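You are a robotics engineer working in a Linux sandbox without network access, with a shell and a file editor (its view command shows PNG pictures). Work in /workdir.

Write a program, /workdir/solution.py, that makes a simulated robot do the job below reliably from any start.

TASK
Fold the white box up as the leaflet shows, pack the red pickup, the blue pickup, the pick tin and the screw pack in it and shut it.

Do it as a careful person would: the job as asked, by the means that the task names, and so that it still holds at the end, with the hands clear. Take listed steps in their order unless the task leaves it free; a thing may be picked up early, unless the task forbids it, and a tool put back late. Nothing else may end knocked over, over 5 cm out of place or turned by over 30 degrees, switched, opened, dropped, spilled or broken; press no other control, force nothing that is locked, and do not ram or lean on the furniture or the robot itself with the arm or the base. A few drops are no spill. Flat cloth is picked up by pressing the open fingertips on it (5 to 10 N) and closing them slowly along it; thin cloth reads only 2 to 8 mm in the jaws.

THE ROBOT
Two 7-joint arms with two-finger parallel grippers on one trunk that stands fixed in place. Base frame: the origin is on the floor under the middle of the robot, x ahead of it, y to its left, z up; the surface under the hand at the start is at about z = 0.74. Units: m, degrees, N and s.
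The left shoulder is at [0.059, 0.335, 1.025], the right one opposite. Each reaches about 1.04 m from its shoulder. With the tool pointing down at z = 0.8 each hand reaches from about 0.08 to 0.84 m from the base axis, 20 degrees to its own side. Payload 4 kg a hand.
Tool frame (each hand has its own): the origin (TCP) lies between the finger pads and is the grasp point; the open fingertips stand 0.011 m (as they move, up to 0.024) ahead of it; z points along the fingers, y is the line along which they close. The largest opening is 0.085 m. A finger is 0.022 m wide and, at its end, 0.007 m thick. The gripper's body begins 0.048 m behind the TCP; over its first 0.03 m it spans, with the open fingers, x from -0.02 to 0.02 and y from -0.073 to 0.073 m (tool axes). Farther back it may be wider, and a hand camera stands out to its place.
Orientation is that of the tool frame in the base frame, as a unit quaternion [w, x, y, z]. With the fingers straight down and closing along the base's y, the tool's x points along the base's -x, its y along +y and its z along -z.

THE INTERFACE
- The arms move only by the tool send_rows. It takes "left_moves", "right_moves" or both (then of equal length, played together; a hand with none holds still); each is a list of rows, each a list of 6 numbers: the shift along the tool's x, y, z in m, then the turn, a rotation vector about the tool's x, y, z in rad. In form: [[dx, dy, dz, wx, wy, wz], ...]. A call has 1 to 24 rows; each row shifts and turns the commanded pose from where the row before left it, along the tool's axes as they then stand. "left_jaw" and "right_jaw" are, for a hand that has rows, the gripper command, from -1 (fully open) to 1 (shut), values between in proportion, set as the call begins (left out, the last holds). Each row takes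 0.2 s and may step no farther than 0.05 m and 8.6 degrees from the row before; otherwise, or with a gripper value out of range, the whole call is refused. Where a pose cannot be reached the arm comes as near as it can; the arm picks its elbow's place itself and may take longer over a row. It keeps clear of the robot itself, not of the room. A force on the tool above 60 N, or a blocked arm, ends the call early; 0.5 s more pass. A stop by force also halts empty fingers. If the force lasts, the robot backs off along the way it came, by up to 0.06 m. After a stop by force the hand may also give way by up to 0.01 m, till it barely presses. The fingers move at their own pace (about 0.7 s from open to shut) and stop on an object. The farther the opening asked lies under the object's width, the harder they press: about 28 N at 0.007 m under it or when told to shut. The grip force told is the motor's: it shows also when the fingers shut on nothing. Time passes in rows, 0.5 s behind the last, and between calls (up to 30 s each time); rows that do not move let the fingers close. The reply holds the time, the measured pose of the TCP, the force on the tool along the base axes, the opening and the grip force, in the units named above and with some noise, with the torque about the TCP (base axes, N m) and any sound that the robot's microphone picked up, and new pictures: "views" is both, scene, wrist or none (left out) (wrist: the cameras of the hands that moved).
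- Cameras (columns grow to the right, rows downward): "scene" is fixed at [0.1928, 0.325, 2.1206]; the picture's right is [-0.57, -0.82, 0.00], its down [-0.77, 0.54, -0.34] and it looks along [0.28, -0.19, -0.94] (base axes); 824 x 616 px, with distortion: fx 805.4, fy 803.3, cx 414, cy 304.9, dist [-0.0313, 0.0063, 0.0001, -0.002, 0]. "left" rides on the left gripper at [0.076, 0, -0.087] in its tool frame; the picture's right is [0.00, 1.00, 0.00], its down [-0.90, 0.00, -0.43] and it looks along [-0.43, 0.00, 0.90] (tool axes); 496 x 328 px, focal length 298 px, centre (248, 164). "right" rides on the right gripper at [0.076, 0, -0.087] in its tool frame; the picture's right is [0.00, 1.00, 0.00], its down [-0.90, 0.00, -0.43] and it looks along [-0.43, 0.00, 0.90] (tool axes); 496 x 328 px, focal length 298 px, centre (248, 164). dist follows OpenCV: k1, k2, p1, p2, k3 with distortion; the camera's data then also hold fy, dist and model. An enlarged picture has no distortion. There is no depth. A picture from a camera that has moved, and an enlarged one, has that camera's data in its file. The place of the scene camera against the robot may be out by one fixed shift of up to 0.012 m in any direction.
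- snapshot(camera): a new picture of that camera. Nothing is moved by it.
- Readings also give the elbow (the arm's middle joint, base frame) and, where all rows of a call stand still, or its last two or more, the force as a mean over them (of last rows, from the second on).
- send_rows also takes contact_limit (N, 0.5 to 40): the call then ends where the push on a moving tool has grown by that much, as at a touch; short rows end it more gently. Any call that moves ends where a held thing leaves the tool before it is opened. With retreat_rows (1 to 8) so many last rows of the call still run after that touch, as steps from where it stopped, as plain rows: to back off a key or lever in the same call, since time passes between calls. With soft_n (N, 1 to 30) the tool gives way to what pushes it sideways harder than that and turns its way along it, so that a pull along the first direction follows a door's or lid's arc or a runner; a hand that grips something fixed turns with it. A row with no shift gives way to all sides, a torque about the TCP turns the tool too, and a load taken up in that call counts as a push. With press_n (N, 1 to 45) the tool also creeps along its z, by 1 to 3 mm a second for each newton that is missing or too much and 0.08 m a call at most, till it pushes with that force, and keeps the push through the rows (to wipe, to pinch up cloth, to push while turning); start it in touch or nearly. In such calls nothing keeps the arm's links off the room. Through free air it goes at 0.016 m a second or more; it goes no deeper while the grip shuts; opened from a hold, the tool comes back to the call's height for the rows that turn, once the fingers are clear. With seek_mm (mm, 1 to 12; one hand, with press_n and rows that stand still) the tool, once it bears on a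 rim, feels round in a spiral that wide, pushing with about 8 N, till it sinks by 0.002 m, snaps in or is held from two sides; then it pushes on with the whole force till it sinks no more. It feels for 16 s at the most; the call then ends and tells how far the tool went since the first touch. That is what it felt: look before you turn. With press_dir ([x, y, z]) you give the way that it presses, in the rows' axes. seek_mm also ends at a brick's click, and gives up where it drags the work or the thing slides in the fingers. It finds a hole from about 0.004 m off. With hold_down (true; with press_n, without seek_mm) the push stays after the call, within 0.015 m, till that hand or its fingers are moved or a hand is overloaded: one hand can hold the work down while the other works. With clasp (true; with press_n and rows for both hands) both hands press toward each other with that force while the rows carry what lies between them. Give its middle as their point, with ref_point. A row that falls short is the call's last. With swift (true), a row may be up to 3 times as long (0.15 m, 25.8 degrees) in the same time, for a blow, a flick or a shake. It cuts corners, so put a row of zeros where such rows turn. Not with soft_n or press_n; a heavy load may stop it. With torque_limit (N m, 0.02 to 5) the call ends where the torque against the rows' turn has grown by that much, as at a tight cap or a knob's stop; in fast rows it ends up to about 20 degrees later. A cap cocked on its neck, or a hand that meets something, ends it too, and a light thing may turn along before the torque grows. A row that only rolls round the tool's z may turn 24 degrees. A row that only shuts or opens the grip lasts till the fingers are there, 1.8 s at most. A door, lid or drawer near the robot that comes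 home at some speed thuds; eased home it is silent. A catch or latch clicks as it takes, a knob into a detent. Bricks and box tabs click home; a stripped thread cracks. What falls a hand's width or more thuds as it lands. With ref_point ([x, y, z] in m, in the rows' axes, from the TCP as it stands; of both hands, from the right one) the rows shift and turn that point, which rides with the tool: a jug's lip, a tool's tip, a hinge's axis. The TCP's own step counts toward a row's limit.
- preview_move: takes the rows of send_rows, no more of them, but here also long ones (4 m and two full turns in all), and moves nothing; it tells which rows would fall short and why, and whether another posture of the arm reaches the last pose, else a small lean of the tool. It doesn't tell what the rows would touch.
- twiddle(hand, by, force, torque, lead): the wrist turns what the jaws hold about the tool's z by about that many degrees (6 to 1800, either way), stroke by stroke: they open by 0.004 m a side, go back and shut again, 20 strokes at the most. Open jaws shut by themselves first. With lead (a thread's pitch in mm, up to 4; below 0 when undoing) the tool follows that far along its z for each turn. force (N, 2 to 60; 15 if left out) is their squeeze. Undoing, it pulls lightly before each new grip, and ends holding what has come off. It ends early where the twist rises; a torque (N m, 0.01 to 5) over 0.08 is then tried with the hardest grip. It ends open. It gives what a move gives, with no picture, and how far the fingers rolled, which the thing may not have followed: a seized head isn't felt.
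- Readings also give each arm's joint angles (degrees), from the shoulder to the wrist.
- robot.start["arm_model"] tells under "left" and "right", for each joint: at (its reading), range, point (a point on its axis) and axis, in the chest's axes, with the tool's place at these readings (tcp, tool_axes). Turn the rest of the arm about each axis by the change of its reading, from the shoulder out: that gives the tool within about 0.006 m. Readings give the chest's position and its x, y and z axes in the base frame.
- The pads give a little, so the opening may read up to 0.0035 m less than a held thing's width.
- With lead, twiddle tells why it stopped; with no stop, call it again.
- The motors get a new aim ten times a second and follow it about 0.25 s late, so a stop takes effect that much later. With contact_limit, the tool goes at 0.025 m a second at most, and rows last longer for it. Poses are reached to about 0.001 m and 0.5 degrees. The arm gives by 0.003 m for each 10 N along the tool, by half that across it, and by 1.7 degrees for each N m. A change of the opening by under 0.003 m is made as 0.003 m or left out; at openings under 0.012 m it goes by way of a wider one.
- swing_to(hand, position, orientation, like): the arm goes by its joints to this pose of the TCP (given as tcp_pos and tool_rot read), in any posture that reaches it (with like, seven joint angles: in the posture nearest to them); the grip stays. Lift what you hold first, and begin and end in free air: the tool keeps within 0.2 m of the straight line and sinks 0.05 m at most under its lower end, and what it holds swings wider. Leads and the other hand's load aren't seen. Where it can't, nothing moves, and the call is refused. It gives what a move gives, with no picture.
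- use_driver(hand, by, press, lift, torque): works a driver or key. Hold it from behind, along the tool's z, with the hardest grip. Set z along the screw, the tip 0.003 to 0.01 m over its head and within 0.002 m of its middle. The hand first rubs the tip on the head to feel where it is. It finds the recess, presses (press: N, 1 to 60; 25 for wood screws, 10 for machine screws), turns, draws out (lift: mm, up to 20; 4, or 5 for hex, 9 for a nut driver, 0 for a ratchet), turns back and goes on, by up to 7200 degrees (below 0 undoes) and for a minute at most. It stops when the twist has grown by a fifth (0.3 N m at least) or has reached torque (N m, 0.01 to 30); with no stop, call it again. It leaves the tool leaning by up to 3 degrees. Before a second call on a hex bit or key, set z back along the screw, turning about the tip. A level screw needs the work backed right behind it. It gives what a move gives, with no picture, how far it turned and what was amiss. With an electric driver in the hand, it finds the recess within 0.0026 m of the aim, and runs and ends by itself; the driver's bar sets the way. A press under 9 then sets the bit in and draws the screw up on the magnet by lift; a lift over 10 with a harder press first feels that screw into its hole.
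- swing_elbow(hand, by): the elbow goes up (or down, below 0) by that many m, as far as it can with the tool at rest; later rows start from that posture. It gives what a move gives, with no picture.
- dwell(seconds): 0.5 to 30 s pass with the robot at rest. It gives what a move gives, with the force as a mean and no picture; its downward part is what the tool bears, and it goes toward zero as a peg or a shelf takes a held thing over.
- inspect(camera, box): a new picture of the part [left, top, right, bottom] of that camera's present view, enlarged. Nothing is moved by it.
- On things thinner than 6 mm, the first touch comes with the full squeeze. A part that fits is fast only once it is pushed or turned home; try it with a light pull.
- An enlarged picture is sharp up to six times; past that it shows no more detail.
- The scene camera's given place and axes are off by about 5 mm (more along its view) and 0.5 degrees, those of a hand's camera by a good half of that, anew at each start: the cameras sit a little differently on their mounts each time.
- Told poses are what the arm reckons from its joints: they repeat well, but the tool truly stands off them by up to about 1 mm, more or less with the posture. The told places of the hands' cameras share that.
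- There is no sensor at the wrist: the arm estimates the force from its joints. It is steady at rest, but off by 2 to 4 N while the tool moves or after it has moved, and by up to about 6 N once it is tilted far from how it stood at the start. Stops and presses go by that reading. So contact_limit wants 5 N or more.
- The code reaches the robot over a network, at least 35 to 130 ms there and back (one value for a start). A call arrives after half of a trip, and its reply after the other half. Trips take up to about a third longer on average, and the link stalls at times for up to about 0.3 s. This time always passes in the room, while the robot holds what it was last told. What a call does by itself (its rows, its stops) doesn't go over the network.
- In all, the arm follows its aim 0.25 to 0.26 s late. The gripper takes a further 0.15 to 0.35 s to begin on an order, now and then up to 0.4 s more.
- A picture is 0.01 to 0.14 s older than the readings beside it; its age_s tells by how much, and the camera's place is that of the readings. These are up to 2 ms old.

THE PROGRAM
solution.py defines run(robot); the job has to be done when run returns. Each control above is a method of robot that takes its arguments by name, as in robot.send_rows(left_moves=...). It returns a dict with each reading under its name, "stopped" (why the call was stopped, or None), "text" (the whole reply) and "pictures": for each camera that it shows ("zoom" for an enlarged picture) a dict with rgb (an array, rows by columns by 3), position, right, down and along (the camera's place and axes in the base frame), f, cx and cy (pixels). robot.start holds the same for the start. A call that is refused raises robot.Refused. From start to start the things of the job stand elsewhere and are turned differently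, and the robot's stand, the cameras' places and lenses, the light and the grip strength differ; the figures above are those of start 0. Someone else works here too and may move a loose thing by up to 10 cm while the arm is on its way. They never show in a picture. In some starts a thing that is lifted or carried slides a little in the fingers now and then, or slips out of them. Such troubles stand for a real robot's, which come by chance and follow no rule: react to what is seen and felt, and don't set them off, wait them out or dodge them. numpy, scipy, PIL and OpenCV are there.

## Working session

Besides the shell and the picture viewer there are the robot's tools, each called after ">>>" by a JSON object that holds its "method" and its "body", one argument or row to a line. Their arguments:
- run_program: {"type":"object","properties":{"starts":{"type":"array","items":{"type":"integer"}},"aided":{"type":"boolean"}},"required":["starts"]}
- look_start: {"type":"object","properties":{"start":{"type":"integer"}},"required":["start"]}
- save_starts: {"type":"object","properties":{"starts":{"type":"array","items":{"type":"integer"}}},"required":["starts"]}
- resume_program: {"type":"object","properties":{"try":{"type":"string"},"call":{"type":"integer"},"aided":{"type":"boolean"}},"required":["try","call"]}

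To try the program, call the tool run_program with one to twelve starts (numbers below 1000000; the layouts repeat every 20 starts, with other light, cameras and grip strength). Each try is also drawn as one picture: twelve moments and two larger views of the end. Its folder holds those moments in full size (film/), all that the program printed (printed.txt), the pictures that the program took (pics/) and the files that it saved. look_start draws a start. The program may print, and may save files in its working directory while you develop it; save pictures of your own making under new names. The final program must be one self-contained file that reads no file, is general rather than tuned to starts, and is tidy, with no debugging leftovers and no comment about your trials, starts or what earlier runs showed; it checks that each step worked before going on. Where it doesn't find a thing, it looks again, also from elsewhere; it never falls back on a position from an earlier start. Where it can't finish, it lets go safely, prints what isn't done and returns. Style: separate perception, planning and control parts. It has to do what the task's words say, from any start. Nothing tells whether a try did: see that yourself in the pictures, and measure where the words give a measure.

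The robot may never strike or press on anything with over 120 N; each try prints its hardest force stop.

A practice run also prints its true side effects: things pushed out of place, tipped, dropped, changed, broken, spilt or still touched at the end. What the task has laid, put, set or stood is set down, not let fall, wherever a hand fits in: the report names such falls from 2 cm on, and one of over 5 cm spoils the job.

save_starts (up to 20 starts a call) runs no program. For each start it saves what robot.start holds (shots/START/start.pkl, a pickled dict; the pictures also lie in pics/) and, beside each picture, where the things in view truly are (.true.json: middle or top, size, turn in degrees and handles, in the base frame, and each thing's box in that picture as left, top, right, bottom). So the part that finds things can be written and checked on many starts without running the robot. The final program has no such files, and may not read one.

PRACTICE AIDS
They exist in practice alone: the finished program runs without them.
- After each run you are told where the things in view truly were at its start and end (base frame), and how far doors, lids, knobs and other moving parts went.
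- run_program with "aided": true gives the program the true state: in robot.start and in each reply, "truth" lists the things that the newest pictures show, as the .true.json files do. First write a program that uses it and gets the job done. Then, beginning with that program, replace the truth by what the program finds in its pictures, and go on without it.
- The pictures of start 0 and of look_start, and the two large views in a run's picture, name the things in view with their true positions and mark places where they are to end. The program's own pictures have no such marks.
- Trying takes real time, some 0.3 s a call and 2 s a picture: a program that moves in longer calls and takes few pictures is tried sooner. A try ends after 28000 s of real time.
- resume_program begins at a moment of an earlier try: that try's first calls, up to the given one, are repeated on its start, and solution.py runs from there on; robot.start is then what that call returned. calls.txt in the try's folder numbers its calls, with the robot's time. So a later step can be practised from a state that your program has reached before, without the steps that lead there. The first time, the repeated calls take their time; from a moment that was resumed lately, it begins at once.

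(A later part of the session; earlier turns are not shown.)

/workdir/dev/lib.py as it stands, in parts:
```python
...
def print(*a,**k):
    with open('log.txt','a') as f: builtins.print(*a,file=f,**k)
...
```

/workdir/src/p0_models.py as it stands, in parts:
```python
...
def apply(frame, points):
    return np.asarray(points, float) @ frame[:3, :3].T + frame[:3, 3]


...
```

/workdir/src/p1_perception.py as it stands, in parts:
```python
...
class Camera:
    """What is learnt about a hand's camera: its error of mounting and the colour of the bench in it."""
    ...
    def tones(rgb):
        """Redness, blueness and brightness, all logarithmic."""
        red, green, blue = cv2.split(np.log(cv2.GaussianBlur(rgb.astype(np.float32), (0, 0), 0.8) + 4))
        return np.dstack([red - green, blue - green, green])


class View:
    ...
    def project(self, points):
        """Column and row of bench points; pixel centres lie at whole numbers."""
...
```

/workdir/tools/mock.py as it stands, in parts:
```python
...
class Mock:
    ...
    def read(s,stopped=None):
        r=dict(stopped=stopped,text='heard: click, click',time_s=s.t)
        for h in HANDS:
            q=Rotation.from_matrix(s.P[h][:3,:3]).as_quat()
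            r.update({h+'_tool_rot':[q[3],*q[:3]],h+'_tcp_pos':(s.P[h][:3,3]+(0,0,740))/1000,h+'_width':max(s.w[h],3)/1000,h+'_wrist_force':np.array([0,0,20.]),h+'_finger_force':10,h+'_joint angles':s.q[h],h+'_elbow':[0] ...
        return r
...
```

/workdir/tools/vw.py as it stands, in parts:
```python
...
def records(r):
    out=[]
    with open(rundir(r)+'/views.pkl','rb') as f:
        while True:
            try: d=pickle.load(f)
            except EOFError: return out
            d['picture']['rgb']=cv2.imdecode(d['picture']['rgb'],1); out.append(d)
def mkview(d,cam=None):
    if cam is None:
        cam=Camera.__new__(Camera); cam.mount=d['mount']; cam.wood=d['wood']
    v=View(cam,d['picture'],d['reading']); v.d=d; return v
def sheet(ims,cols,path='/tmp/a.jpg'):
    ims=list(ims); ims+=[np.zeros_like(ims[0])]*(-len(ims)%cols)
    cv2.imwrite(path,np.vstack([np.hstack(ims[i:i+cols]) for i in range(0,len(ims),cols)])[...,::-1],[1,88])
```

```bash
cd /workdir && cat src/p4_job.py
```

```text
# --------------------------------------------------------------------------------------------
# Control: the job, step by step
# --------------------------------------------------------------------------------------------

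SHUT = 0.0
ATTEMPTS = 3
CREASE_TIME = 5.0   # a fold keeps more of its angle when it is held for a few seconds
LOOK_SPIN = {'left': 180, 'right': -90}
PARKED = {'left': tool((-20, 220, 260), attitude(180)), 'right': tool((-30, -230, 180), attitude(-90))}


class Job:
    def __init__(self, robot):
        self.robot = robot
        self.arms = Arms(robot)
        self.cameras = {hand: Camera(robot.start['pictures'][hand]['rgb']) for hand in HANDS}
        self.bench = None
        self.carton = None
        self.items = {}     # the things still on the bench, with their poses
        self.held = None

    def steps(self):
        return [
            ('find the box and the things', self.survey),
            ('lay the blank out with room around it', self.make_room),
            ('fold the sides up', self.fold_sides),
            ('fold the front ears in', self.fold_front_ears),
            ('raise the front wall and lock the inner wall', self.fold_front),
            ('fold the back ears in', self.fold_back_ears),
            ('raise the back wall and fold the wings and the tuck flap', self.fold_lid),
            ('pack the things', self.pack),
            ('shut the lid', self.shut),
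        ]

    # Looking

    def view(self, hand):
        self.arms.wait(0.5)
        picture = self.robot.snapshot(camera=hand)['pictures'][hand]
        return View(self.cameras[hand], picture, self.arms.reading)

    def look(self, hand, target, distance, spin=None, tilt=0, height=200, others=None):
        goal = look_pose(target, distance, LOOK_SPIN[hand] if spin is None else spin, tilt)
        self.arms.travel({hand: goal, **(others or {})}, height, {hand: FULL_OPENING})
        return self.view(hand)

    def measure(self, hand, hinges=(), target=(0, 40, 0), distance=370, height=110, others=None):
        """Look at the box and update its pose and these hinges' angles."""
        view = self.look(hand, target, distance, height=height, others=others)
        self.fit([view], hinges)
        self.arms.frame = self.carton.frame
        return view

    def fit(self, views, hinges):
        fit_carton(self.carton, views, hinges)

    def achieve(self, action, done, failure):
        """Do something till it is done, a few times at most."""
        for attempt in range(ATTEMPTS):
            action(attempt)
            if done():
                return
        raise Trouble(failure)

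    def angle(self, name):
        return self.carton.angles[name]

    def survey(self):
        arms = self.arms
        views = [View(self.cameras[hand], self.robot.start['pictures'][hand], self.robot.start) for hand in HANDS]
        stations = [
            {'left': look_pose((520, 240, 0), 470, 0, 22), 'right': look_pose((590, -150, 0), 490, 0, 28)},
            {'left': look_pose((400, 290, 0), 450, 180), 'right': look_pose((400, -130, 0), 450, -180)},
        ]
        for goals in stations:
            arms.travel(goals, 280, dict.fromkeys(HANDS, FULL_OPENING))
            views += [self.view(hand) for hand in HANDS]
        blank = find_blank(views)
        if blank is None:
            raise Trouble('the blank is not to be seen')
        self.carton = Carton(blank)
        arms.frame = level_pose(*apply(blank, (0, 60, 0))[:2], 0)
        views.append(self.look('left', (0, 0, 0), 380, 90, height=250, others={'right': look_pose((0, -380, 0), 400, -180)}))
        views.append(self.view('right'))
        views.append(self.look('right', (-20, -150, 0), 380, -90, height=250, others={'left': look_pose((-20, 150, 0), 400, 180)}))
        views.append(self.view('left'))
        self.calibrate(views)
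        for name in ITEMS:
            sightings = [frame for frame in (find_item(view, name) for view in views) if frame is not None]
            self.items[name] = sightings[-1] if sightings else self.search(name)
        self.bench = Bench(views, self.carton.frame, self.items)

    def calibrate(self, views):
        calibrate_cameras(self.carton, views)

    def search(self, name):
        """Look for a thing from several places over the bench."""
        self.arms.frame = np.eye(4)
        for x, y, tilt in ((480, -120, 10), (700, -120, 30), (380, -250, 0), (540, 60, 25), (650, -300, 30)):
            frame = find_item(self.look('right', (x, y, 0), 420, -40, tilt, height=220), name)
            if frame is not None:
                return frame
        raise Trouble(f'the {name} is not to be seen')

    # Making room

    def make_room(self):
        site, in_way = choose_folding_site(self.bench, self.carton.frame, self.items)
        self.arms.frame = self.carton.frame
        if in_way:
            self.arms.travel({'left': PARKED['left']}, 200)
        for name in in_way:
            tray = apply(site @ shift(y=-70), TRAY_RIM)
            self.put_aside(name, [swept_by_blank(self.carton.frame, site), tray])
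        self.arms.frame = site
        self.measure('left', others={'right': PARKED['right']}, height=180)

        def arrived():
            way, swing = difference(site, self.carton.frame)
            return norm(way) < 7 and np.degrees(norm(swing)) < 2.5

        if not arrived():
            self.achieve(lambda attempt: self.drag_blank(site, 14 + 6 * attempt), arrived, 'the blank does not slide')

    def drag_blank(self, site, force):
        arms = self.arms
        contact = tool((0, DRAG_SPOT, 3), attitude(180), FULL_OPENING)
        arms.travel({'left': shift(z=10) @ contact}, 60)
        arms.press_down('left', contact, force)
        grip = arms.aim('left')
        arms.move({'left': [inv(arms.frame) @ frame @ grip for frame in slide_path(arms.frame, site)]}, step=8)
        arms.nudge('left', z=20, step=5)
        self.carton.frame = arms.frame = site
        self.measure('left')

    # Leaflet steps 2 to 5

    def fold_sides(self):
        for end, worker in (('near', 'right'), ('far', 'left')):
            name = f'{end}_side'
            self.achieve(lambda attempt: self.fold_side(end, worker, 13 + 3 * attempt),
                         lambda: self.angle(name) > 62, f'the {end} side does not stay up')

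    def fold_side(self, end, worker, squeeze):
        arms, sign, holder = self.arms, ENDS[end], OTHER[worker]
        spot = (-sign * 38, -sign * 22)
        edge = SIDE_HINGE + SIDE_HEIGHT + HALF_FINGER - 1
        arms.travel({worker: side_finger(sign, edge + 7, 8), holder: hold_pose(holder, spot, 8)}, 110, dict.fromkeys(HANDS, SHUT))
        z = arms.touch_down(worker, 14)
        z = 0 if z is None else z
        arms.press_down(holder, hold_pose(holder, spot), 36)
        if self.angle(f'{end}_side') < 12:
            held = arms.aim(holder)
            arms.move({worker: [side_arc(sign, edge, z, 0, 0), side_arc(sign, edge, z, 0, squeeze)],
                       holder: [held, shift(x=sign * 8) @ held]}, step=3)
            edge = sign * arms.tip(worker)[0]
            arms.move({worker: [side_arc(sign, edge, z, angle, squeeze) for angle in (*range(5, 41, 5), *[40] * 8)]}, step=3)
            arms.move({worker: [side_arc(sign, edge, z, 40, -6), side_finger(sign, edge + 6, z + 25),
                                side_finger(sign, edge + 6, z + 2)], holder: held}, step=10)
        arms.move({worker: side_sweep(sign, z, range(15, 46, 10))}, step=5)
        arms.move({worker: side_sweep(sign, z, range(57, 148, 10))}, step=7)
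        arms.wait(CREASE_TIME)
        arms.move({worker: side_sweep(sign, z, (120, 100)) + [side_finger(sign, 118, 38), side_finger(sign, 118, 70)]}, step=10)
        arms.lift_off(holder)
        self.carton.angles[f'{end}_side'] = 78
        self.measure('left', ('near_side', 'far_side'), others={'right': tool((-35, -150, 110), HOLD_ATTITUDE['right'])})

    def hold_floor(self):
        self.arms.press_down('left', hold_pose('left', (0, 50)), 30)

    def fold_front_ears(self):
        self.arms.travel({'left': hold_pose('left', (0, 50), 8)}, 110, {'left': SHUT})
        self.hold_floor()
        self.fold_ears(['near_front_ear', 'far_front_ear'], 'right', 140, (0, -40, 0))

    def fold_ears(self, names, hand, overfold, target):
        def action(attempt):
            for name in names:
                if self.angle(name) < 66:
                    self.fold_ear(name, hand, overfold + 6 * attempt)
            self.measure(hand, (*names, 'near_side', 'far_side'), target, 330)

        self.achieve(action, lambda: min(map(self.angle, names)) >= 66, 'an ear does not stay folded in')

    def fold_ear(self, name, hand, overfold):
        end = name.split('_')[0]
        rotation = attitude(0, 20, -120) if hand == 'right' else attitude(180, 20, 90 + 30 * ENDS[end])
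        side = min(self.angle(f'{end}_side') + 2, 90)
        self.arms.travel({hand: ear_finger(name, side, -5, rotation, 5)}, 75, {hand: SHUT})
        self.arms.move({hand: [ear_finger(name, side, angle, rotation) for angle in np.linspace(0, overfold, 15)]}, step=8)
        self.arms.wait(CREASE_TIME)
        back = [ear_finger(name, side, angle, rotation) for angle in np.linspace(overfold - 15, 65, 5)]
        self.arms.move({hand: back + [shift(z=40) @ back[-1]]}, step=12)
        self.carton.angles[name] = 82

    def fold_front(self):
        self.achieve(lambda attempt: self.raise_front(attempt), lambda: self.angle('front') > 30, 'the front wall does not rise')
        self.arms.clicks = 0
        self.achieve(lambda attempt: self.roll_inner_wall(), lambda: self.angle('front') > 80, 'the inner wall does not roll over')
        if self.arms.clicks < 2:
            self.achieve(self.press_tabs, lambda: self.arms.clicks >= 2, 'the tabs do not click home')

    def raise_front(self, attempt):
        arms = self.arms
        arms.travel({'right': front_arc(7, 0, -5.5)}, 90, {'right': SHUT})
        z = arms.touch_down('right', 13)
        z = 0.5 if z is None else z + 0.3
        self.hold_floor()
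        more = 2 * attempt
        arms.move({'right': [front_arc(z, 0, -5.5), front_arc(z, 0, 8 + more)]}, step=3)
        stages = ((5, 9), (10, 9), (15, 9), (20, 9), (25, 12), (30, 16), *[(35, 20)] * 9)
        arms.move({'right': [front_arc(z, angle, squeeze + more) for angle, squeeze in stages]}, step=4)
        arms.move({'right': [front_arc(z, 35, -10), front_finger(-195, 40, 20), front_finger(-190, 15, 35)]}, step=10)
        arms.move({'right': [front_sweep(9, 35, 95), front_sweep(9, 35)]}, step=5)
        arms.move({'right': [front_sweep(angle, np.interp(angle, (20, 100), (35, 20))) for angle in np.linspace(15, 107, 24)]}, step=7)
        arms.wait(4)
        arms.move({'right': [front_sweep(angle, 25) for angle in range(100, 49, -10)] + [front_finger(-175, 80, 25)]}, step=20)
        self.carton.angles.update(front=45, top=26, inner=5)
        self.measure('right', ('front', 'top'), (0, -60, 0), 340, height=130)

    def roll_inner_wall(self):
        arms = self.arms
        arms.travel({'right': roller(-160, 80, ROLL_OPENING, 25)}, 130, {'right': ROLL_OPENING})
        path = roll_path()
        arms.move({'right': [roller(-140, 76, ROLL_OPENING, 25)] + path[:3]}, step=6)
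        arms.move({'right': path[3:]}, step=4)
        for stages in (ROLL_PINCHES, ROLL_PINCHES[2:], ROLL_PINCHES[2:]):
            for opening, z, lean in stages:
                arms.move({'right': [roll_pinch(opening, z, lean)] * 3}, step=4, openings={'right': opening})
            if arms.width('right') < 11.5:
                break
        for z in (14, 8, 2, -3):
            if arms.width('right') < 11.5 and arms.clicks < 2 and arms.force('right')[2] < 38:
                arms.move({'right': roll_pinch(SHUT, z, 0)}, step=3)
        arms.move({'right': roll_pinch(SHUT, arms.tip('right')[2] + 3, 0)}, step=6)
        arms.grip('right', 40)
        arms.move({'right': tool((0, -73, 75), attitude())}, step=20)
        self.carton.angles.update(front=90, top=80, inner=100, near_side=89, far_side=89, near_front_ear=90, far_front_ear=90)
        self.measure('right', ('front',), (0, -40, 0), 330)

    def press_tabs(self, attempt):
        arms = self.arms
        for x in ((0,), (-45, 45), (0,))[attempt]:
            arms.travel({'right': tool((x, -73, 56), attitude(-90))}, 75, {'right': SHUT})
            for z in (45, 41, 38):
                arms.move({'right': tool((x, -73, z), attitude(-90))}, step=3)
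                if arms.clicks >= 2 or arms.force('right')[2] > 25:
                    break
            arms.move({'right': tool((x, -73, 75), attitude(-90))}, step=10)

    # Leaflet steps 6 to 8

    def fold_back_ears(self):
        arms = self.arms
        arms.lift_off('left')
        self.measure('left', others={'right': backed_off(TRAY_GRIP, 110)})
        arms.move({'right': [backed_off(TRAY_GRIP, 50), TRAY_GRIP, TRAY_GRIP]}, step=20, openings={'right': 30})
        arms.grip('right', SHUT)
        if not 1 < arms.width('right') < 6:
            raise Trouble('the right hand has no hold on the tray')
        site = choose_packing_site(self.bench, self.carton.frame, self.items)
        arms.move({'right': inv(arms.frame) @ site @ TRAY_GRIP}, step=10)
        self.carton.frame = arms.frame = site
        self.measure('left')
        self.fold_ears(['far_back_ear', 'near_back_ear'], 'left', 150, (0, 70, 0))

    def fold_lid(self):
        for name in PINCHES:
            self.achieve(lambda attempt: self.fold_lid_part(name, 4 * attempt),
                         lambda: self.angle(name) > 42 and self.angle('back') > 26, f'the {name} does not stay folded')
        self.arms.grip('right', 25)
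        self.arms.withdraw('right', 70)

    def fold_lid_part(self, name, more):
        arms = self.arms
        pinch = self.pinch_lid(name)
        if self.angle('back') < 26:
            arms.move({'left': folded('back', back=90) @ pinch}, step=10)
            arms.wait(3)
        if name == 'flap':
            stages = [(80 - angle * 30 / 108, angle) for angle in np.linspace(0, 108 + more, 19)]
            release = [(50, angle) for angle in range(108, 59, -8)]
        else:
            stages = [(86, angle) for angle in np.linspace(0, 104 + more, 14)]
            release = [(86 - (104 - angle) / 2, angle) for angle in range(104, 55, -8)]
        arms.move({'left': [folded(name, back=back, **{name: angle}) @ pinch for back, angle in stages]}, step=15)
        arms.wait(3)
        arms.move({'left': [folded(name, back=back, **{name: angle}) @ pinch for back, angle in release]}, step=15)
        arms.grip('left', 30)
        arms.withdraw('left', 60)
        self.carton.angles.update({'back': 38, name: 57})
        self.measure('left', ('back', name), (0, 120, 0), 430, height=230)

    def pinch_lid(self, name):
        """Scoop the lid up by the top edge of one of its flaps and pinch that; returns the pinch."""
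        arms = self.arms
        tilt = 10 if self.angle('back') < 15 else 0
        start = self.angle('back') - (3 if tilt else 8)
        grip = arms.aim('right')
        if tilt:
            arms.move({'right': [tray_tilt(start, share * tilt) @ grip for share in (0.25, 0.5, 0.75, 1)]}, step=5)
        behind = scoop_pose(name, start, tilt, 12)
        arms.travel({'left': backed_off(behind, 50)}, 190, {'left': SCOOP_OPENING})
        arms.move({'left': behind}, step=25)
        rise = np.linspace(start, 70, int((70 - start) / 6) + 2)
        arms.move({'left': [scoop_pose(name, back, tilt) for back in rise] + [folded('back', back=79) @ pinch_pose(name)],
                   'right': [tray_tilt(back, tilt) @ grip for back in rise]}, step=20)
        arms.grip('left', SHUT)
        return pinch_pose(name)

    # Packing

    def obstacles(self, but):
        """Distance maps of all that the fingers must keep off, each with its height."""
        maps = [(self.bench.room, 40), (self.bench.headroom, 280)]
        maps += [(item_distance(name, frame), 30) for name, frame in self.items.items() if name != but]
        if self.angle('front') > 45:
            for outline, height in ((patch(-88, 88, -78, 78), 60), (patch(-110, 110, 78, 250), 200)):
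                maps.append((BENCH.distance(BENCH.drawn([apply(self.carton.frame, raised(outline))])), height))
        return maps

    def pick(self, name):
        """Take a thing off the bench with the right hand; returns the grasp, or None if it is not held."""
        arms, kind = self.arms, ITEMS[name]
        arms.frame = np.eye(4)
        for _ in range(4):
            grasp = choose_grasp(name, self.items[name], self.obstacles(name))
            arms.travel({'right': backed_off(grasp_pose(name, grasp, grasp.item), 75)}, 90, {'right': FULL_OPENING})
            seen = find_item(self.view('right'), name, self.items[name][:3, 3])
            if seen is None:
                self.items[name] = self.search(name)
                continue
            if kind.length == kind.width:
                seen[:3, :3] = self.items[name][:3, :3]
            moved = norm(seen[:2, 3] - self.items[name][:2, 3])
            self.items[name] = seen
            if moved < 15:
                break
        else:
            raise Trouble(f'the {name} is not where it was seen')
        grasp = choose_grasp(name, self.items[name], self.obstacles(name))
        target = grasp_pose(name, grasp, grasp.item)
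        arms.travel({'right': backed_off(target, 28)}, 30, {'right': grasp.opening})
        if not arms.move({'right': target}, step=5, touch=8):
            arms.grip('right', kind.width - 5)
            arms.move({'right': shift(z=30) @ grasp_pose(name, grasp, grasp.item, roll=False)}, step=10)
            if self.holding():
                self.held = name
                return grasp
        arms.grip('right', grasp.opening)
        arms.withdraw('right', 50)
        return None

    def holding(self):
        return self.arms.squeeze('right') > 4

    def carry(self, name, grasp, target, floor, height):
        """Take the held thing to `target` and set it down on a floor at that height; True if it got there."""
        arms = self.arms
        place = shift(z=floor) @ grasp_pose(name, grasp, target, roll=False)
        arms.travel({'right': shift(z=height - floor) @ place}, height)
        arrived = self.holding()
        if arrived:
            arms.move({'right': shift(z=25) @ place}, step=15)
            arms.move({'right': shift(z=-1) @ place}, step=5, touch=7)
            arms.grip('right', ITEMS[name].width + 6)
        self.held = None
        arms.nudge('right', z=85, step=20)
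        return arrived

    def put_aside(self, name, keep_clear):
        for _ in range(ATTEMPTS + 1):
            grasp = self.pick(name)
            if grasp is None:
                continue
            spot = choose_parking(self.bench, name, self.items, keep_clear)
            spot = min((spot, spot @ pose(rz(180))), key=lambda frame: abs(wrapped(yaw_of(frame) - yaw_of(grasp.item))))
            if self.carry(name, grasp, spot, 0, 40):
                self.items[name] = spot
                return
        raise Trouble(f'the {name} cannot be moved aside')

    def pack(self):
        self.measure('left', ('back',), (0, 100, 0), 430, height=230, others={'right': PARKED['right']})
        self.arms.travel({'left': PARKED['left']}, 250)
        for name in ITEMS:
            for _ in range(ATTEMPTS + 1):
                if self.pack_item(name):
                    break
            else:
                raise Trouble(f'the {name} is not in the box')

    def pack_item(self, name):
        grasp = choose_grasp(name, self.items[name], self.obstacles(name))
        if not np.allclose(grasp.rotation, DOWN):
            self.put_aside(name, [apply(self.carton.frame, np.r_[TRAY_RIM * 1.3, LID_RIM])])
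        grasp = self.pick(name)
        if grasp is None:
            return False
        place = self.carton.frame @ level_pose(*ITEMS[name].place)
        if not self.carry(name, grasp, place, 3, 68):
            return False
        self.arms.frame = self.carton.frame
        view = self.measure('right', (), (0, -10, 0), 300)
        if find_item(view, name, place[:3, 3], 80) is None:
            return False
        del self.items[name]
        return True

    # Leaflet step 9

    def shut(self):
        self.lead_wings_in()
        self.tuck_flap()

    def lead_wings_in(self):
        arms = self.arms
        start = self.angle('back') - 12
        arms.travel({'left': shift(z=70) @ lid_raiser(start, 12), 'right': front_stop(-86)}, 190, {'left': LID_OPENING, 'right': SHUT})
        arms.move({'left': lid_raiser(start, 12), 'right': front_stop(-78.5)}, step=20)
        arms.move({'left': [lid_raiser(swing) for swing in (*np.linspace(start, 90, 14), 95, 102, 110, 116)]}, step=20)
        arms.move({'left': lid_clasp(116, 112), 'right': shift(-20, -32, 38) @ front_stop(-78.5)}, step=20)
        arms.move({'right': [tool((-130, -80, 110), attitude(-45, 25, -120)), wing_finger(116, 114)]})
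        arms.move({'left': lid_clasp(116, 78), 'right': wing_finger(116, 79)}, step=5)
        lowering = range(120, 157, 4)
        arms.move({'left': [lid_clasp(swing, 78) for swing in lowering], 'right': [wing_finger(swing, 79) for swing in lowering]}, step=8)
        arms.move({'left': lid_clasp(156, 95), 'right': wing_finger(156, 95)}, step=5)
        arms.move({'left': lid_clasp(131, 100), 'right': shift(z=80) @ wing_finger(156, 110)})
        self.carton.angles.update(back=90, lid=65, near_wing=90, far_wing=90)
        self.measure('right', ('flap',), (0, -30, 0), 350, height=170, others={'left': back_stop(130, 120)})

    def tuck_flap(self):
        arms = self.arms
        arms.travel({'left': back_stop(90), 'right': backed_off(tucker(155, 50), 20)}, 150, {'left': SHUT, 'right': TUCK_OPENING})
        arms.move({'left': back_stop(77.5), 'right': tucker(155, 50)}, step=10)
        arms.move({'right': [tucker(155, flap) for flap in np.linspace(60, TUCK_ANGLE, 8)]}, step=5)
        arms.move({'right': [tucker(swing, TUCK_ANGLE) for swing in (160, 164, 168)]}, step=4)
        arms.move({'right': [backed_off(tucker(168, 95), distance) for distance in (6, 40)]}, step=10)
        arms.move({'right': lid_presser(168, 25)}, openings={'right': SHUT})
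        arms.move({'right': [lid_presser(swing) for swing in (168, 174, 178, 181)]}, step=4)
        arms.wait(2)
        arms.move({'right': lid_presser(181, 80), 'left': back_stop(110, 120)}, step=20)
        self.carton.angles.update(lid=90, flap=88)
        self.measure('right', (), (0, -30, 0), 330, height=150, others={'left': PARKED['left']})


def run(robot):
    job = Job(robot)
    steps = job.steps()
    for index, (_, step) in enumerate(steps):
        try:
            step()
        except (Trouble, robot.Refused) as trouble:
            print(f'Stopped: {trouble}. Not done:', '; '.join(name for name, _ in steps[index:]))
            return
    print('The box is folded, packed and shut.')
```

```bash
cd /workdir && cat tools/vw.py tools/fit.py tools/mock.py pr ps; ls runs | tail -20
```

```text
"""helpers for offline work on saved views"""
import glob,pickle,sys,cv2,numpy as np
exec(''.join(open(f).read() for f in sorted(glob.glob('/workdir/src/p*.py'))))
np.set_printoptions(suppress=True,linewidth=200,precision=1)
def rundir(r):
    r,_,k=r.partition('.'); return sorted(glob.glob(f'/workdir/runs/{r}_start{k or "*"}'))[0]
def records(r):
    out=[]
    with open(rundir(r)+'/views.pkl','rb') as f:
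        while True:
            try: d=pickle.load(f)
            except EOFError: return out
            d['picture']['rgb']=cv2.imdecode(d['picture']['rgb'],1); out.append(d)
def mkview(d,cam=None):
    if cam is None:
        cam=Camera.__new__(Camera); cam.mount=d['mount']; cam.wood=d['wood']
    v=View(cam,d['picture'],d['reading']); v.d=d; return v
def sheet(ims,cols,path='/tmp/a.jpg'):
    ims=list(ims); ims+=[np.zeros_like(ims[0])]*(-len(ims)%cols)
    cv2.imwrite(path,np.vstack([np.hstack(ims[i:i+cols]) for i in range(0,len(ims),cols)])[...,::-1],[1,88])
"""fit.py RUN[+RUN] [draw regex]: calibrate on the survey views, then fit all others from their guesses"""
exec(open('/workdir/tools/vw.py').read())
import time,re
TN=dict(zip('near_side far_side near_front_ear far_front_ear near_back_ear far_back_ear front top inner back lid flap near_wing far_wing'.split(),'ns fs nfe ffe nbe fbe fr top in bk lid fl nw fw'.split()))
HINGES={'fold_side':('near_side','far_side'),'raise_front':('front','top'),'roll_inner_wall':('front',),'pack':('back',)}
def draw(v,c):
    im=cv2.resize(v.picture['rgb'],None,fx=2,fy=2,interpolation=cv2.INTER_CUBIC); o=Outline(v,c.places())
    for p,n,s in zip(o.pixels,o.normals,o.support()):
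        q=(p+.5)*2-.5; cv2.line(im,tuple(np.round(q*16).astype(int)),tuple(np.round((q+4*n)*16).astype(int)),(0,160,0) if s>.5 else (255,0,0),1,cv2.LINE_AA,4)
    cv2.putText(im,v.d['tag'],(4,20),0,.8,(255,0,0),2); return im
def err(d,c):
    if d['frame'] is None: return '-'
    E=inv(d['frame'])@c.frame
    return f"err {np.r_[E[:2,3],yaw_of(E)]} "+' '.join(f"{TN[k]}={c.angles[k]:.0f}/{a:.0f}" for k,a in d['angles'].items() if abs(a-c.angles[k])>3)
def main():
    R=sum((records(r) for r in sys.argv[1].split('+')),[]); cams={}
    for d in R:
        if d['hand'] not in cams: cams[d['hand']]=c=Camera.__new__(Camera); c.mount=np.zeros(6); c.wood=d['wood']
    V=[mkview(d,cams[d['hand']]) for d in R]; S=[v for v in V if 'survey' in v.d['tag']]
    t=time.time(); c=Carton(find_blank(S)); calibrate_cameras(c,S)
    print({h:(k.mount*[1,1,1,10,10,10]) for h,k in cams.items()},err(S[0].d,c),'%.1fs'%(time.time()-t)); ims=[]
    for v in V:
        d=v.d
        if re.search('pick|search',d['tag']): continue
        if d['guess'] is None or 'survey' in d['tag']: k=Carton(c.frame)
        else: k=Carton(d['guess'][0]); k.angles=dict(d['guess'][1])
        h=d.get('hinges') or HINGES.get(d['tag'][4:],()); t=time.time(); ok=fit_carton(k,[v],h)
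        print(d['tag'],d['hand'][0],ok,'%.0f %.2f'%agreement([v],k.places()),err(d,k),'%.1fs'%(time.time()-t))
        if len(sys.argv)>2 and re.search(sys.argv[2],d['tag']): ims.append(draw(v,k))
    if ims: sheet(ims[:6],2)
if __name__=='__main__': main()
"""dry run: kinematic robot, pictures faked from the start's scene picture; prints reach / hand gap problems"""
import sys,pickle,json,os,numpy as np,cv2
sys.path.insert(0,'/workdir/tools'); from rect import proj
os.chdir('/tmp'); G={}; exec(open('/workdir/solution.py').read(),G); globals().update({k:v for k,v in G.items() if k not in('__name__',)})
class Mock:
    class Refused(Exception): pass
    def __init__(s,i):
        s.start=pickle.load(open(f'/workdir/shots/{i}/start.pkl','rb')); s.D={}; s.i=i
        for c in('scene','left','right'): s.D.update({t['name']:t for t in json.load(open(f'/workdir/shots/{i}/pics/000_{c}.true.json'))['things']})
        s.P={h:tool_pose(s.start,h) for h in HANDS}; s.w={h:85.3 for h in HANDS}; s.t=0; s.q={h:s.start[h+'_joint angles'] for h in HANDS}; s.bad={}; s.rows=0; s.gap={}
    def read(s,stopped=None):
        r=dict(stopped=stopped,text='heard: click, click',time_s=s.t)
        for h in HANDS:
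            q=Rotation.from_matrix(s.P[h][:3,:3]).as_quat()
            r.update({h+'_tool_rot':[q[3],*q[:3]],h+'_tcp_pos':(s.P[h][:3,3]+(0,0,740))/1000,h+'_width':max(s.w[h],3)/1000,h+'_wrist_force':np.array([0,0,20.]),h+'_finger_force':10,h+'_joint angles':s.q[h],h+'_elbow':[0]*3})
        return r
    def dwell(s,seconds): s.t+=seconds; return s.read()
    def send_rows(s,**k):
        n=len(k.get('left_moves') or k['right_moves']); assert n<=24; s.t+=.2*n+.5; s.rows+=n
        for i in range(n):
            for h in HANDS:
                if h+'_jaw' in k: s.w[h]=(1-k[h+'_jaw'])*42.65
                if h+'_moves' in k:
                    r=np.array(k[h+'_moves'][i]); assert norm(r[:3])<=.05 and norm(r[3:])<=np.radians(8.6),r
                    s.P[h]=s.P[h]@pose(Rotation.from_rotvec(r[3:]).as_matrix(),r[:3]*1000); d=stretch(h,s.P[h])
                    if not 255<d<725: key=caller()+h[0]; s.bad[key]=round(d) if key not in s.bad or abs(d-490)>abs(s.bad[key]-490) else s.bad[key]
        g=hand_gap(s.P['left'],s.w['left'],s.P['right'],s.w['right'])
        if g<10: s.gap[caller()]=round(g)
        return s.read()
    def swing_to(s,hand,position,orientation,like):
        s.P[hand]=tool_pose({hand+'_tool_rot':orientation,hand+'_tcp_pos':position},hand); s.q[hand]=like; s.t+=2
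        w,r=difference(ArmModel(s.start,hand).tool_at(np.array(like)),s.P[hand])
        if norm(w)>2 or norm(r)>.01 or abs(like[2])>20: s.bad[caller()+'swing']=np.round(like)
        return s.read()
    def snapshot(s,camera): return {'pictures':{camera:s.start['pictures'][camera]}}
def fake(m):
    b=m.D['white box']; blank=level_pose(b['centre'][0]*1e3,b['centre'][1]*1e3,b['yaw'])
    items={n:level_pose(m.D[n]['centre'][0]*1e3,m.D[n]['centre'][1]*1e3,m.D[n]['yaw']) for n in ITEMS}
    bench=Bench.__new__(Bench); x,y=BENCH.points[...,0],BENCH.points[...,1]
    bench.front,bench.wall=fr,wl=[(345,710),(285,750),(345,645),(345,575),(245,530),(395,750),(195,630),(345,700),(360,685),(305,680),(295,630),(400,630),(300,585),(300,695),(335,680),(355,710),(305,535),(345,645),(220,620),(240,680)][m.i]
    tall=BENCH.drawn([patch(fr+385,fr+580,wl-650,wl-230)])|(y>wl); small=[patch(fr+155,fr+315,wl-1100,wl-905)]
    bench.room=BENCH.distance(tall|BENCH.drawn(small)); bench.headroom=BENCH.distance(tall)
    return blank,items,bench
for i in map(int,sys.argv[1:]):
    m=Mock(i); blank,items,bench=fake(m); J=[]; out=[]
    G['log']=lambda *a:out.append(' '.join(map(str,a))) if a[0] in('  PLAN','FAIL','  GAP') or 'Trace' in str(a[0]) else None
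    Job.view=lambda s,h:(J.append(s),None)[1]; Job.fit=lambda *a:True; Job.calibrate=lambda *a:None
    G['find_blank']=lambda v:blank; G['find_item']=lambda v,n,near=None,r=0:(J[0].items.get(n,items[n])).copy(); B0=G['Bench']; G['Bench']=lambda *a:bench
    G['builtins']=type('B',(),{'print':staticmethod(lambda *a,**k:None)})
    G['run'](m); G['Bench']=B0
    print(i,f't={m.t:.0f}',' ; '.join(o.replace('  PLAN choose_','').replace('.0','') for o in out),m.bad,m.gap if i==int(sys.argv[1]) else '')
#!/bin/bash
# pr RUN|last [regex] [width]
if [ "$1" = last ]; then d=$(ls -d /workdir/runs/* | sort -V | tail -1); else d=$(ls -d /workdir/runs/$1_* | head -1); fi
grep -E "${2:-.}" $d/log.txt | cut -c1-${3:-190}
#!/bin/bash
# short log
/workdir/pr ${1:-last} "${2:-.}" 400 | sed -E 's/ s[0-9]+ J[-0-9,]+//g; s/ E0\.[0-9]+//g; s/experiment:[0-9]+ //; s/\.[0-9]([] ])/\1/g; s/  +/ /g' | cut -c1-${3:-150}
034_start2
035_start2
036_start2
037_start2
038_start2
039_start2
040_start2
041_start2
042_start2
043_start2
044_start2
045_start2
046_start2
047_start2
048_start2
049_start2
050_start2
051_start2
052_start2
053_start2
```

```bash
cd /workdir && cat > /tmp/t.py <<'E'
exec(open('/workdir/tools/vw.py').read())
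R=records('053'); print([d['tag'] for d in R])
ims=[]
for d in R:
    if d['tag'][:3] in('257','269'):
        v=mkview(d); im=cv2.resize(d['picture']['rgb'],None,fx=1.5,fy=1.5); ims.append(im)
        m=np.dstack([v.masks['tin'],v.masks['card'],v.masks['wood']])*255; ims.append(cv2.resize(m.astype(np.uint8),None,fx=1.5,fy=1.5))
        if d['tag'][:3]=='269':
            p=v.project(apply(d['frame'],np.array([(48+dx,29+dy,22) for dx in(-15,0,15) for dy in(-15,0,15)],float))).round().astype(int)
            T=Camera.tones(d['picture']['rgb'])-d['wood']; print(np.round(T[p[:,1],p[:,0]],2).tolist(), d['picture']['rgb'][p[:,1],p[:,0]].tolist())
sheet(ims,2)
E
python3 /tmp/t.py
```

```text
['138_raise_front', '158_roll_inner_wall', '166_fold_back_ears', '173_fold_back_ears', '192_action', '212_fold_lid_part', '229_fold_lid_part', '245_fold_lid_part', '252_pack', '257_pick', '269_pack_item', '272_pick', '275_search', '278_pick', '285_pick', '288_pick', '295_pick', '298_pick', '310_pack_item']
[[-0.11999999731779099, 0.2199999988079071, 0.07999999821186066], [-0.03999999910593033, -0.07999999821186066, 0.10000000149011612], [0.0, -0.3700000047683716, 0.14000000059604645], [-0.009999999776482582, -0.25, 0.1899999976158142], [-0.17000000178813934, 0.3700000047683716, -0.7699999809265137], [-0.14000000059604645, 0.2800000011920929, -0.6499999761581421], [0.029999999329447746, -0.5199999809265137, 0.07000000029802322], [-0.18000000715255737, 0.28999999165534973, -0.4099999964237213], [-0.15000000596046448, 0.36000001430511475, -0.8299999833106995]] [[192, 182, 163], [234, 205, 136], [234, 194, 90], [242, 203, 107], [75, 75, 76], [61, 57, 53], [223, 180, 71], [84, 84, 78], [72, 70, 72]]
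```

View /tmp/a.jpg

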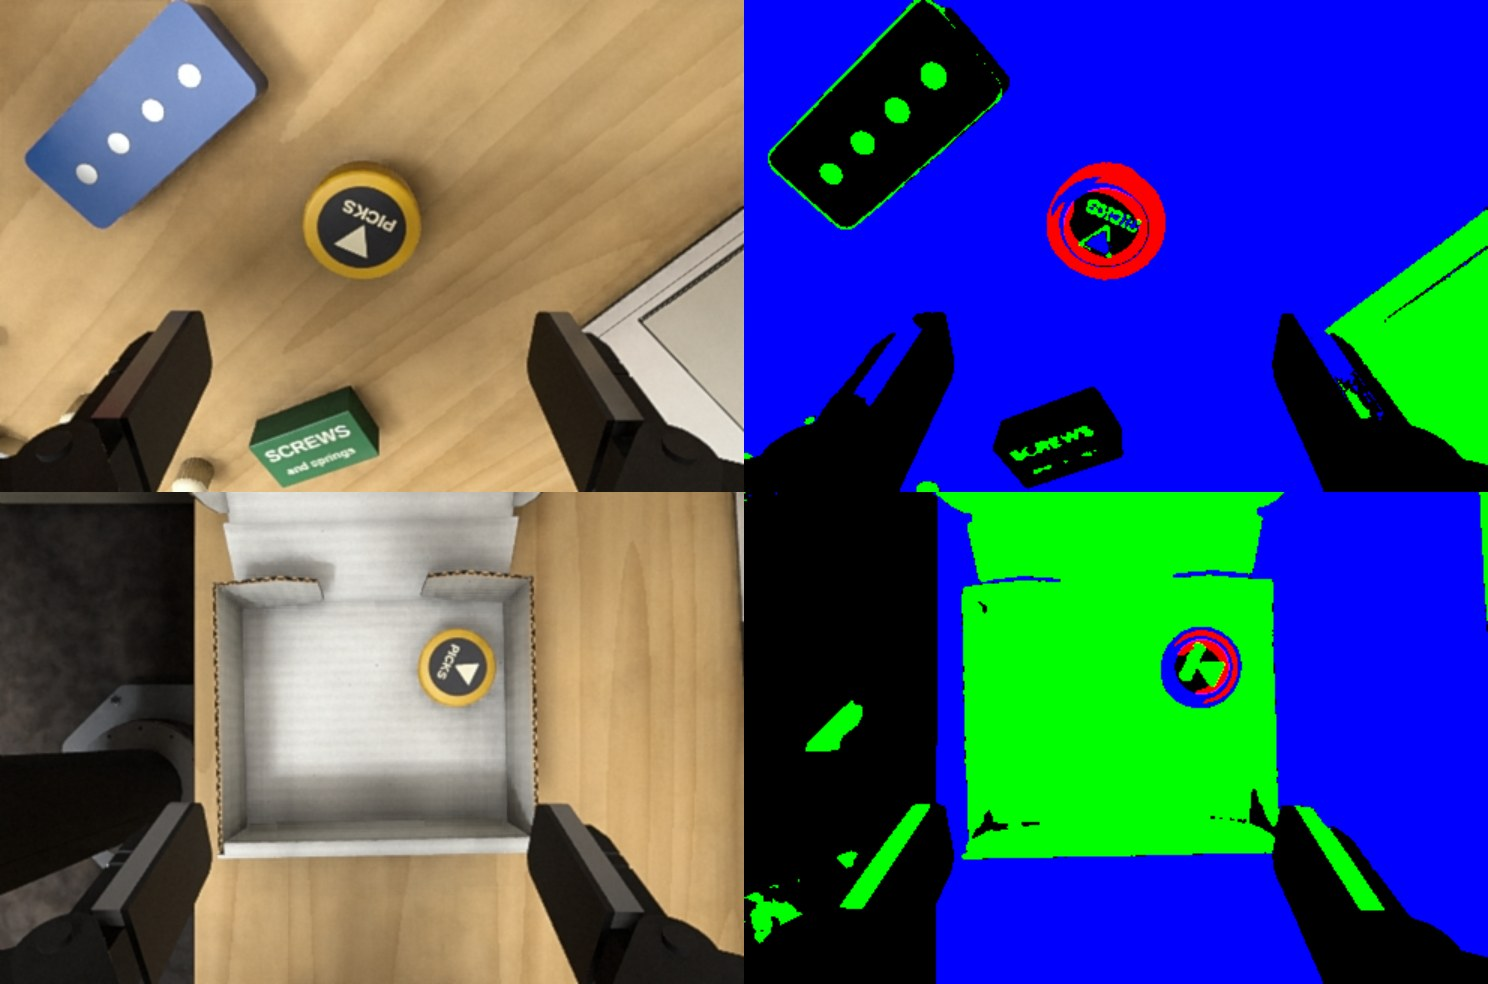

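```bash
cd /workdir && cat > /tmp/t.py <<'E'
import json,cv2,numpy as np
for i in (0,5,11):
    T=json.load(open(f'shots/{i}/pics/000_scene.true.json'))['things']
    print(i,[(t['name'],t.get('size')) for t in T if 'white box' not in t['name']])
ims=[cv2.imread(f'shots/{i}/pics/000_scene.png') for i in (0,5,11,16)]
cv2.imwrite('/tmp/a.jpg',np.vstack([np.hstack(ims[:2]),np.hstack(ims[2:])]))
E
python3 /tmp/t.py
```

```text
0 [('red pickup', [0.089, 0.038, 0.021]), ('blue pickup', [0.089, 0.038, 0.021]), ('pick tin', [0.048, 0.048, 0.019]), ('screw pack', [0.06, 0.036, 0.019]), ('cream dome knob', [0.02, 0.02, 0.018])]
5 [('red pickup', [0.089, 0.038, 0.021]), ('blue pickup', [0.089, 0.038, 0.021]), ('pick tin', [0.048, 0.048, 0.019]), ('screw pack', [0.06, 0.036, 0.019]), ('cream dome knob', [0.02, 0.02, 0.018]), ('cream dome knob', [0.02, 0.02, 0.018]), ('control pot', [0.024, 0.037, 0.032]), ('control pot', [0.024, 0.037, 0.032])]
11 [('red pickup', [0.089, 0.038, 0.021]), ('blue pickup', [0.089, 0.038, 0.021]), ('pick tin', [0.048, 0.048, 0.019]), ('screw pack', [0.06, 0.036, 0.019])]
```

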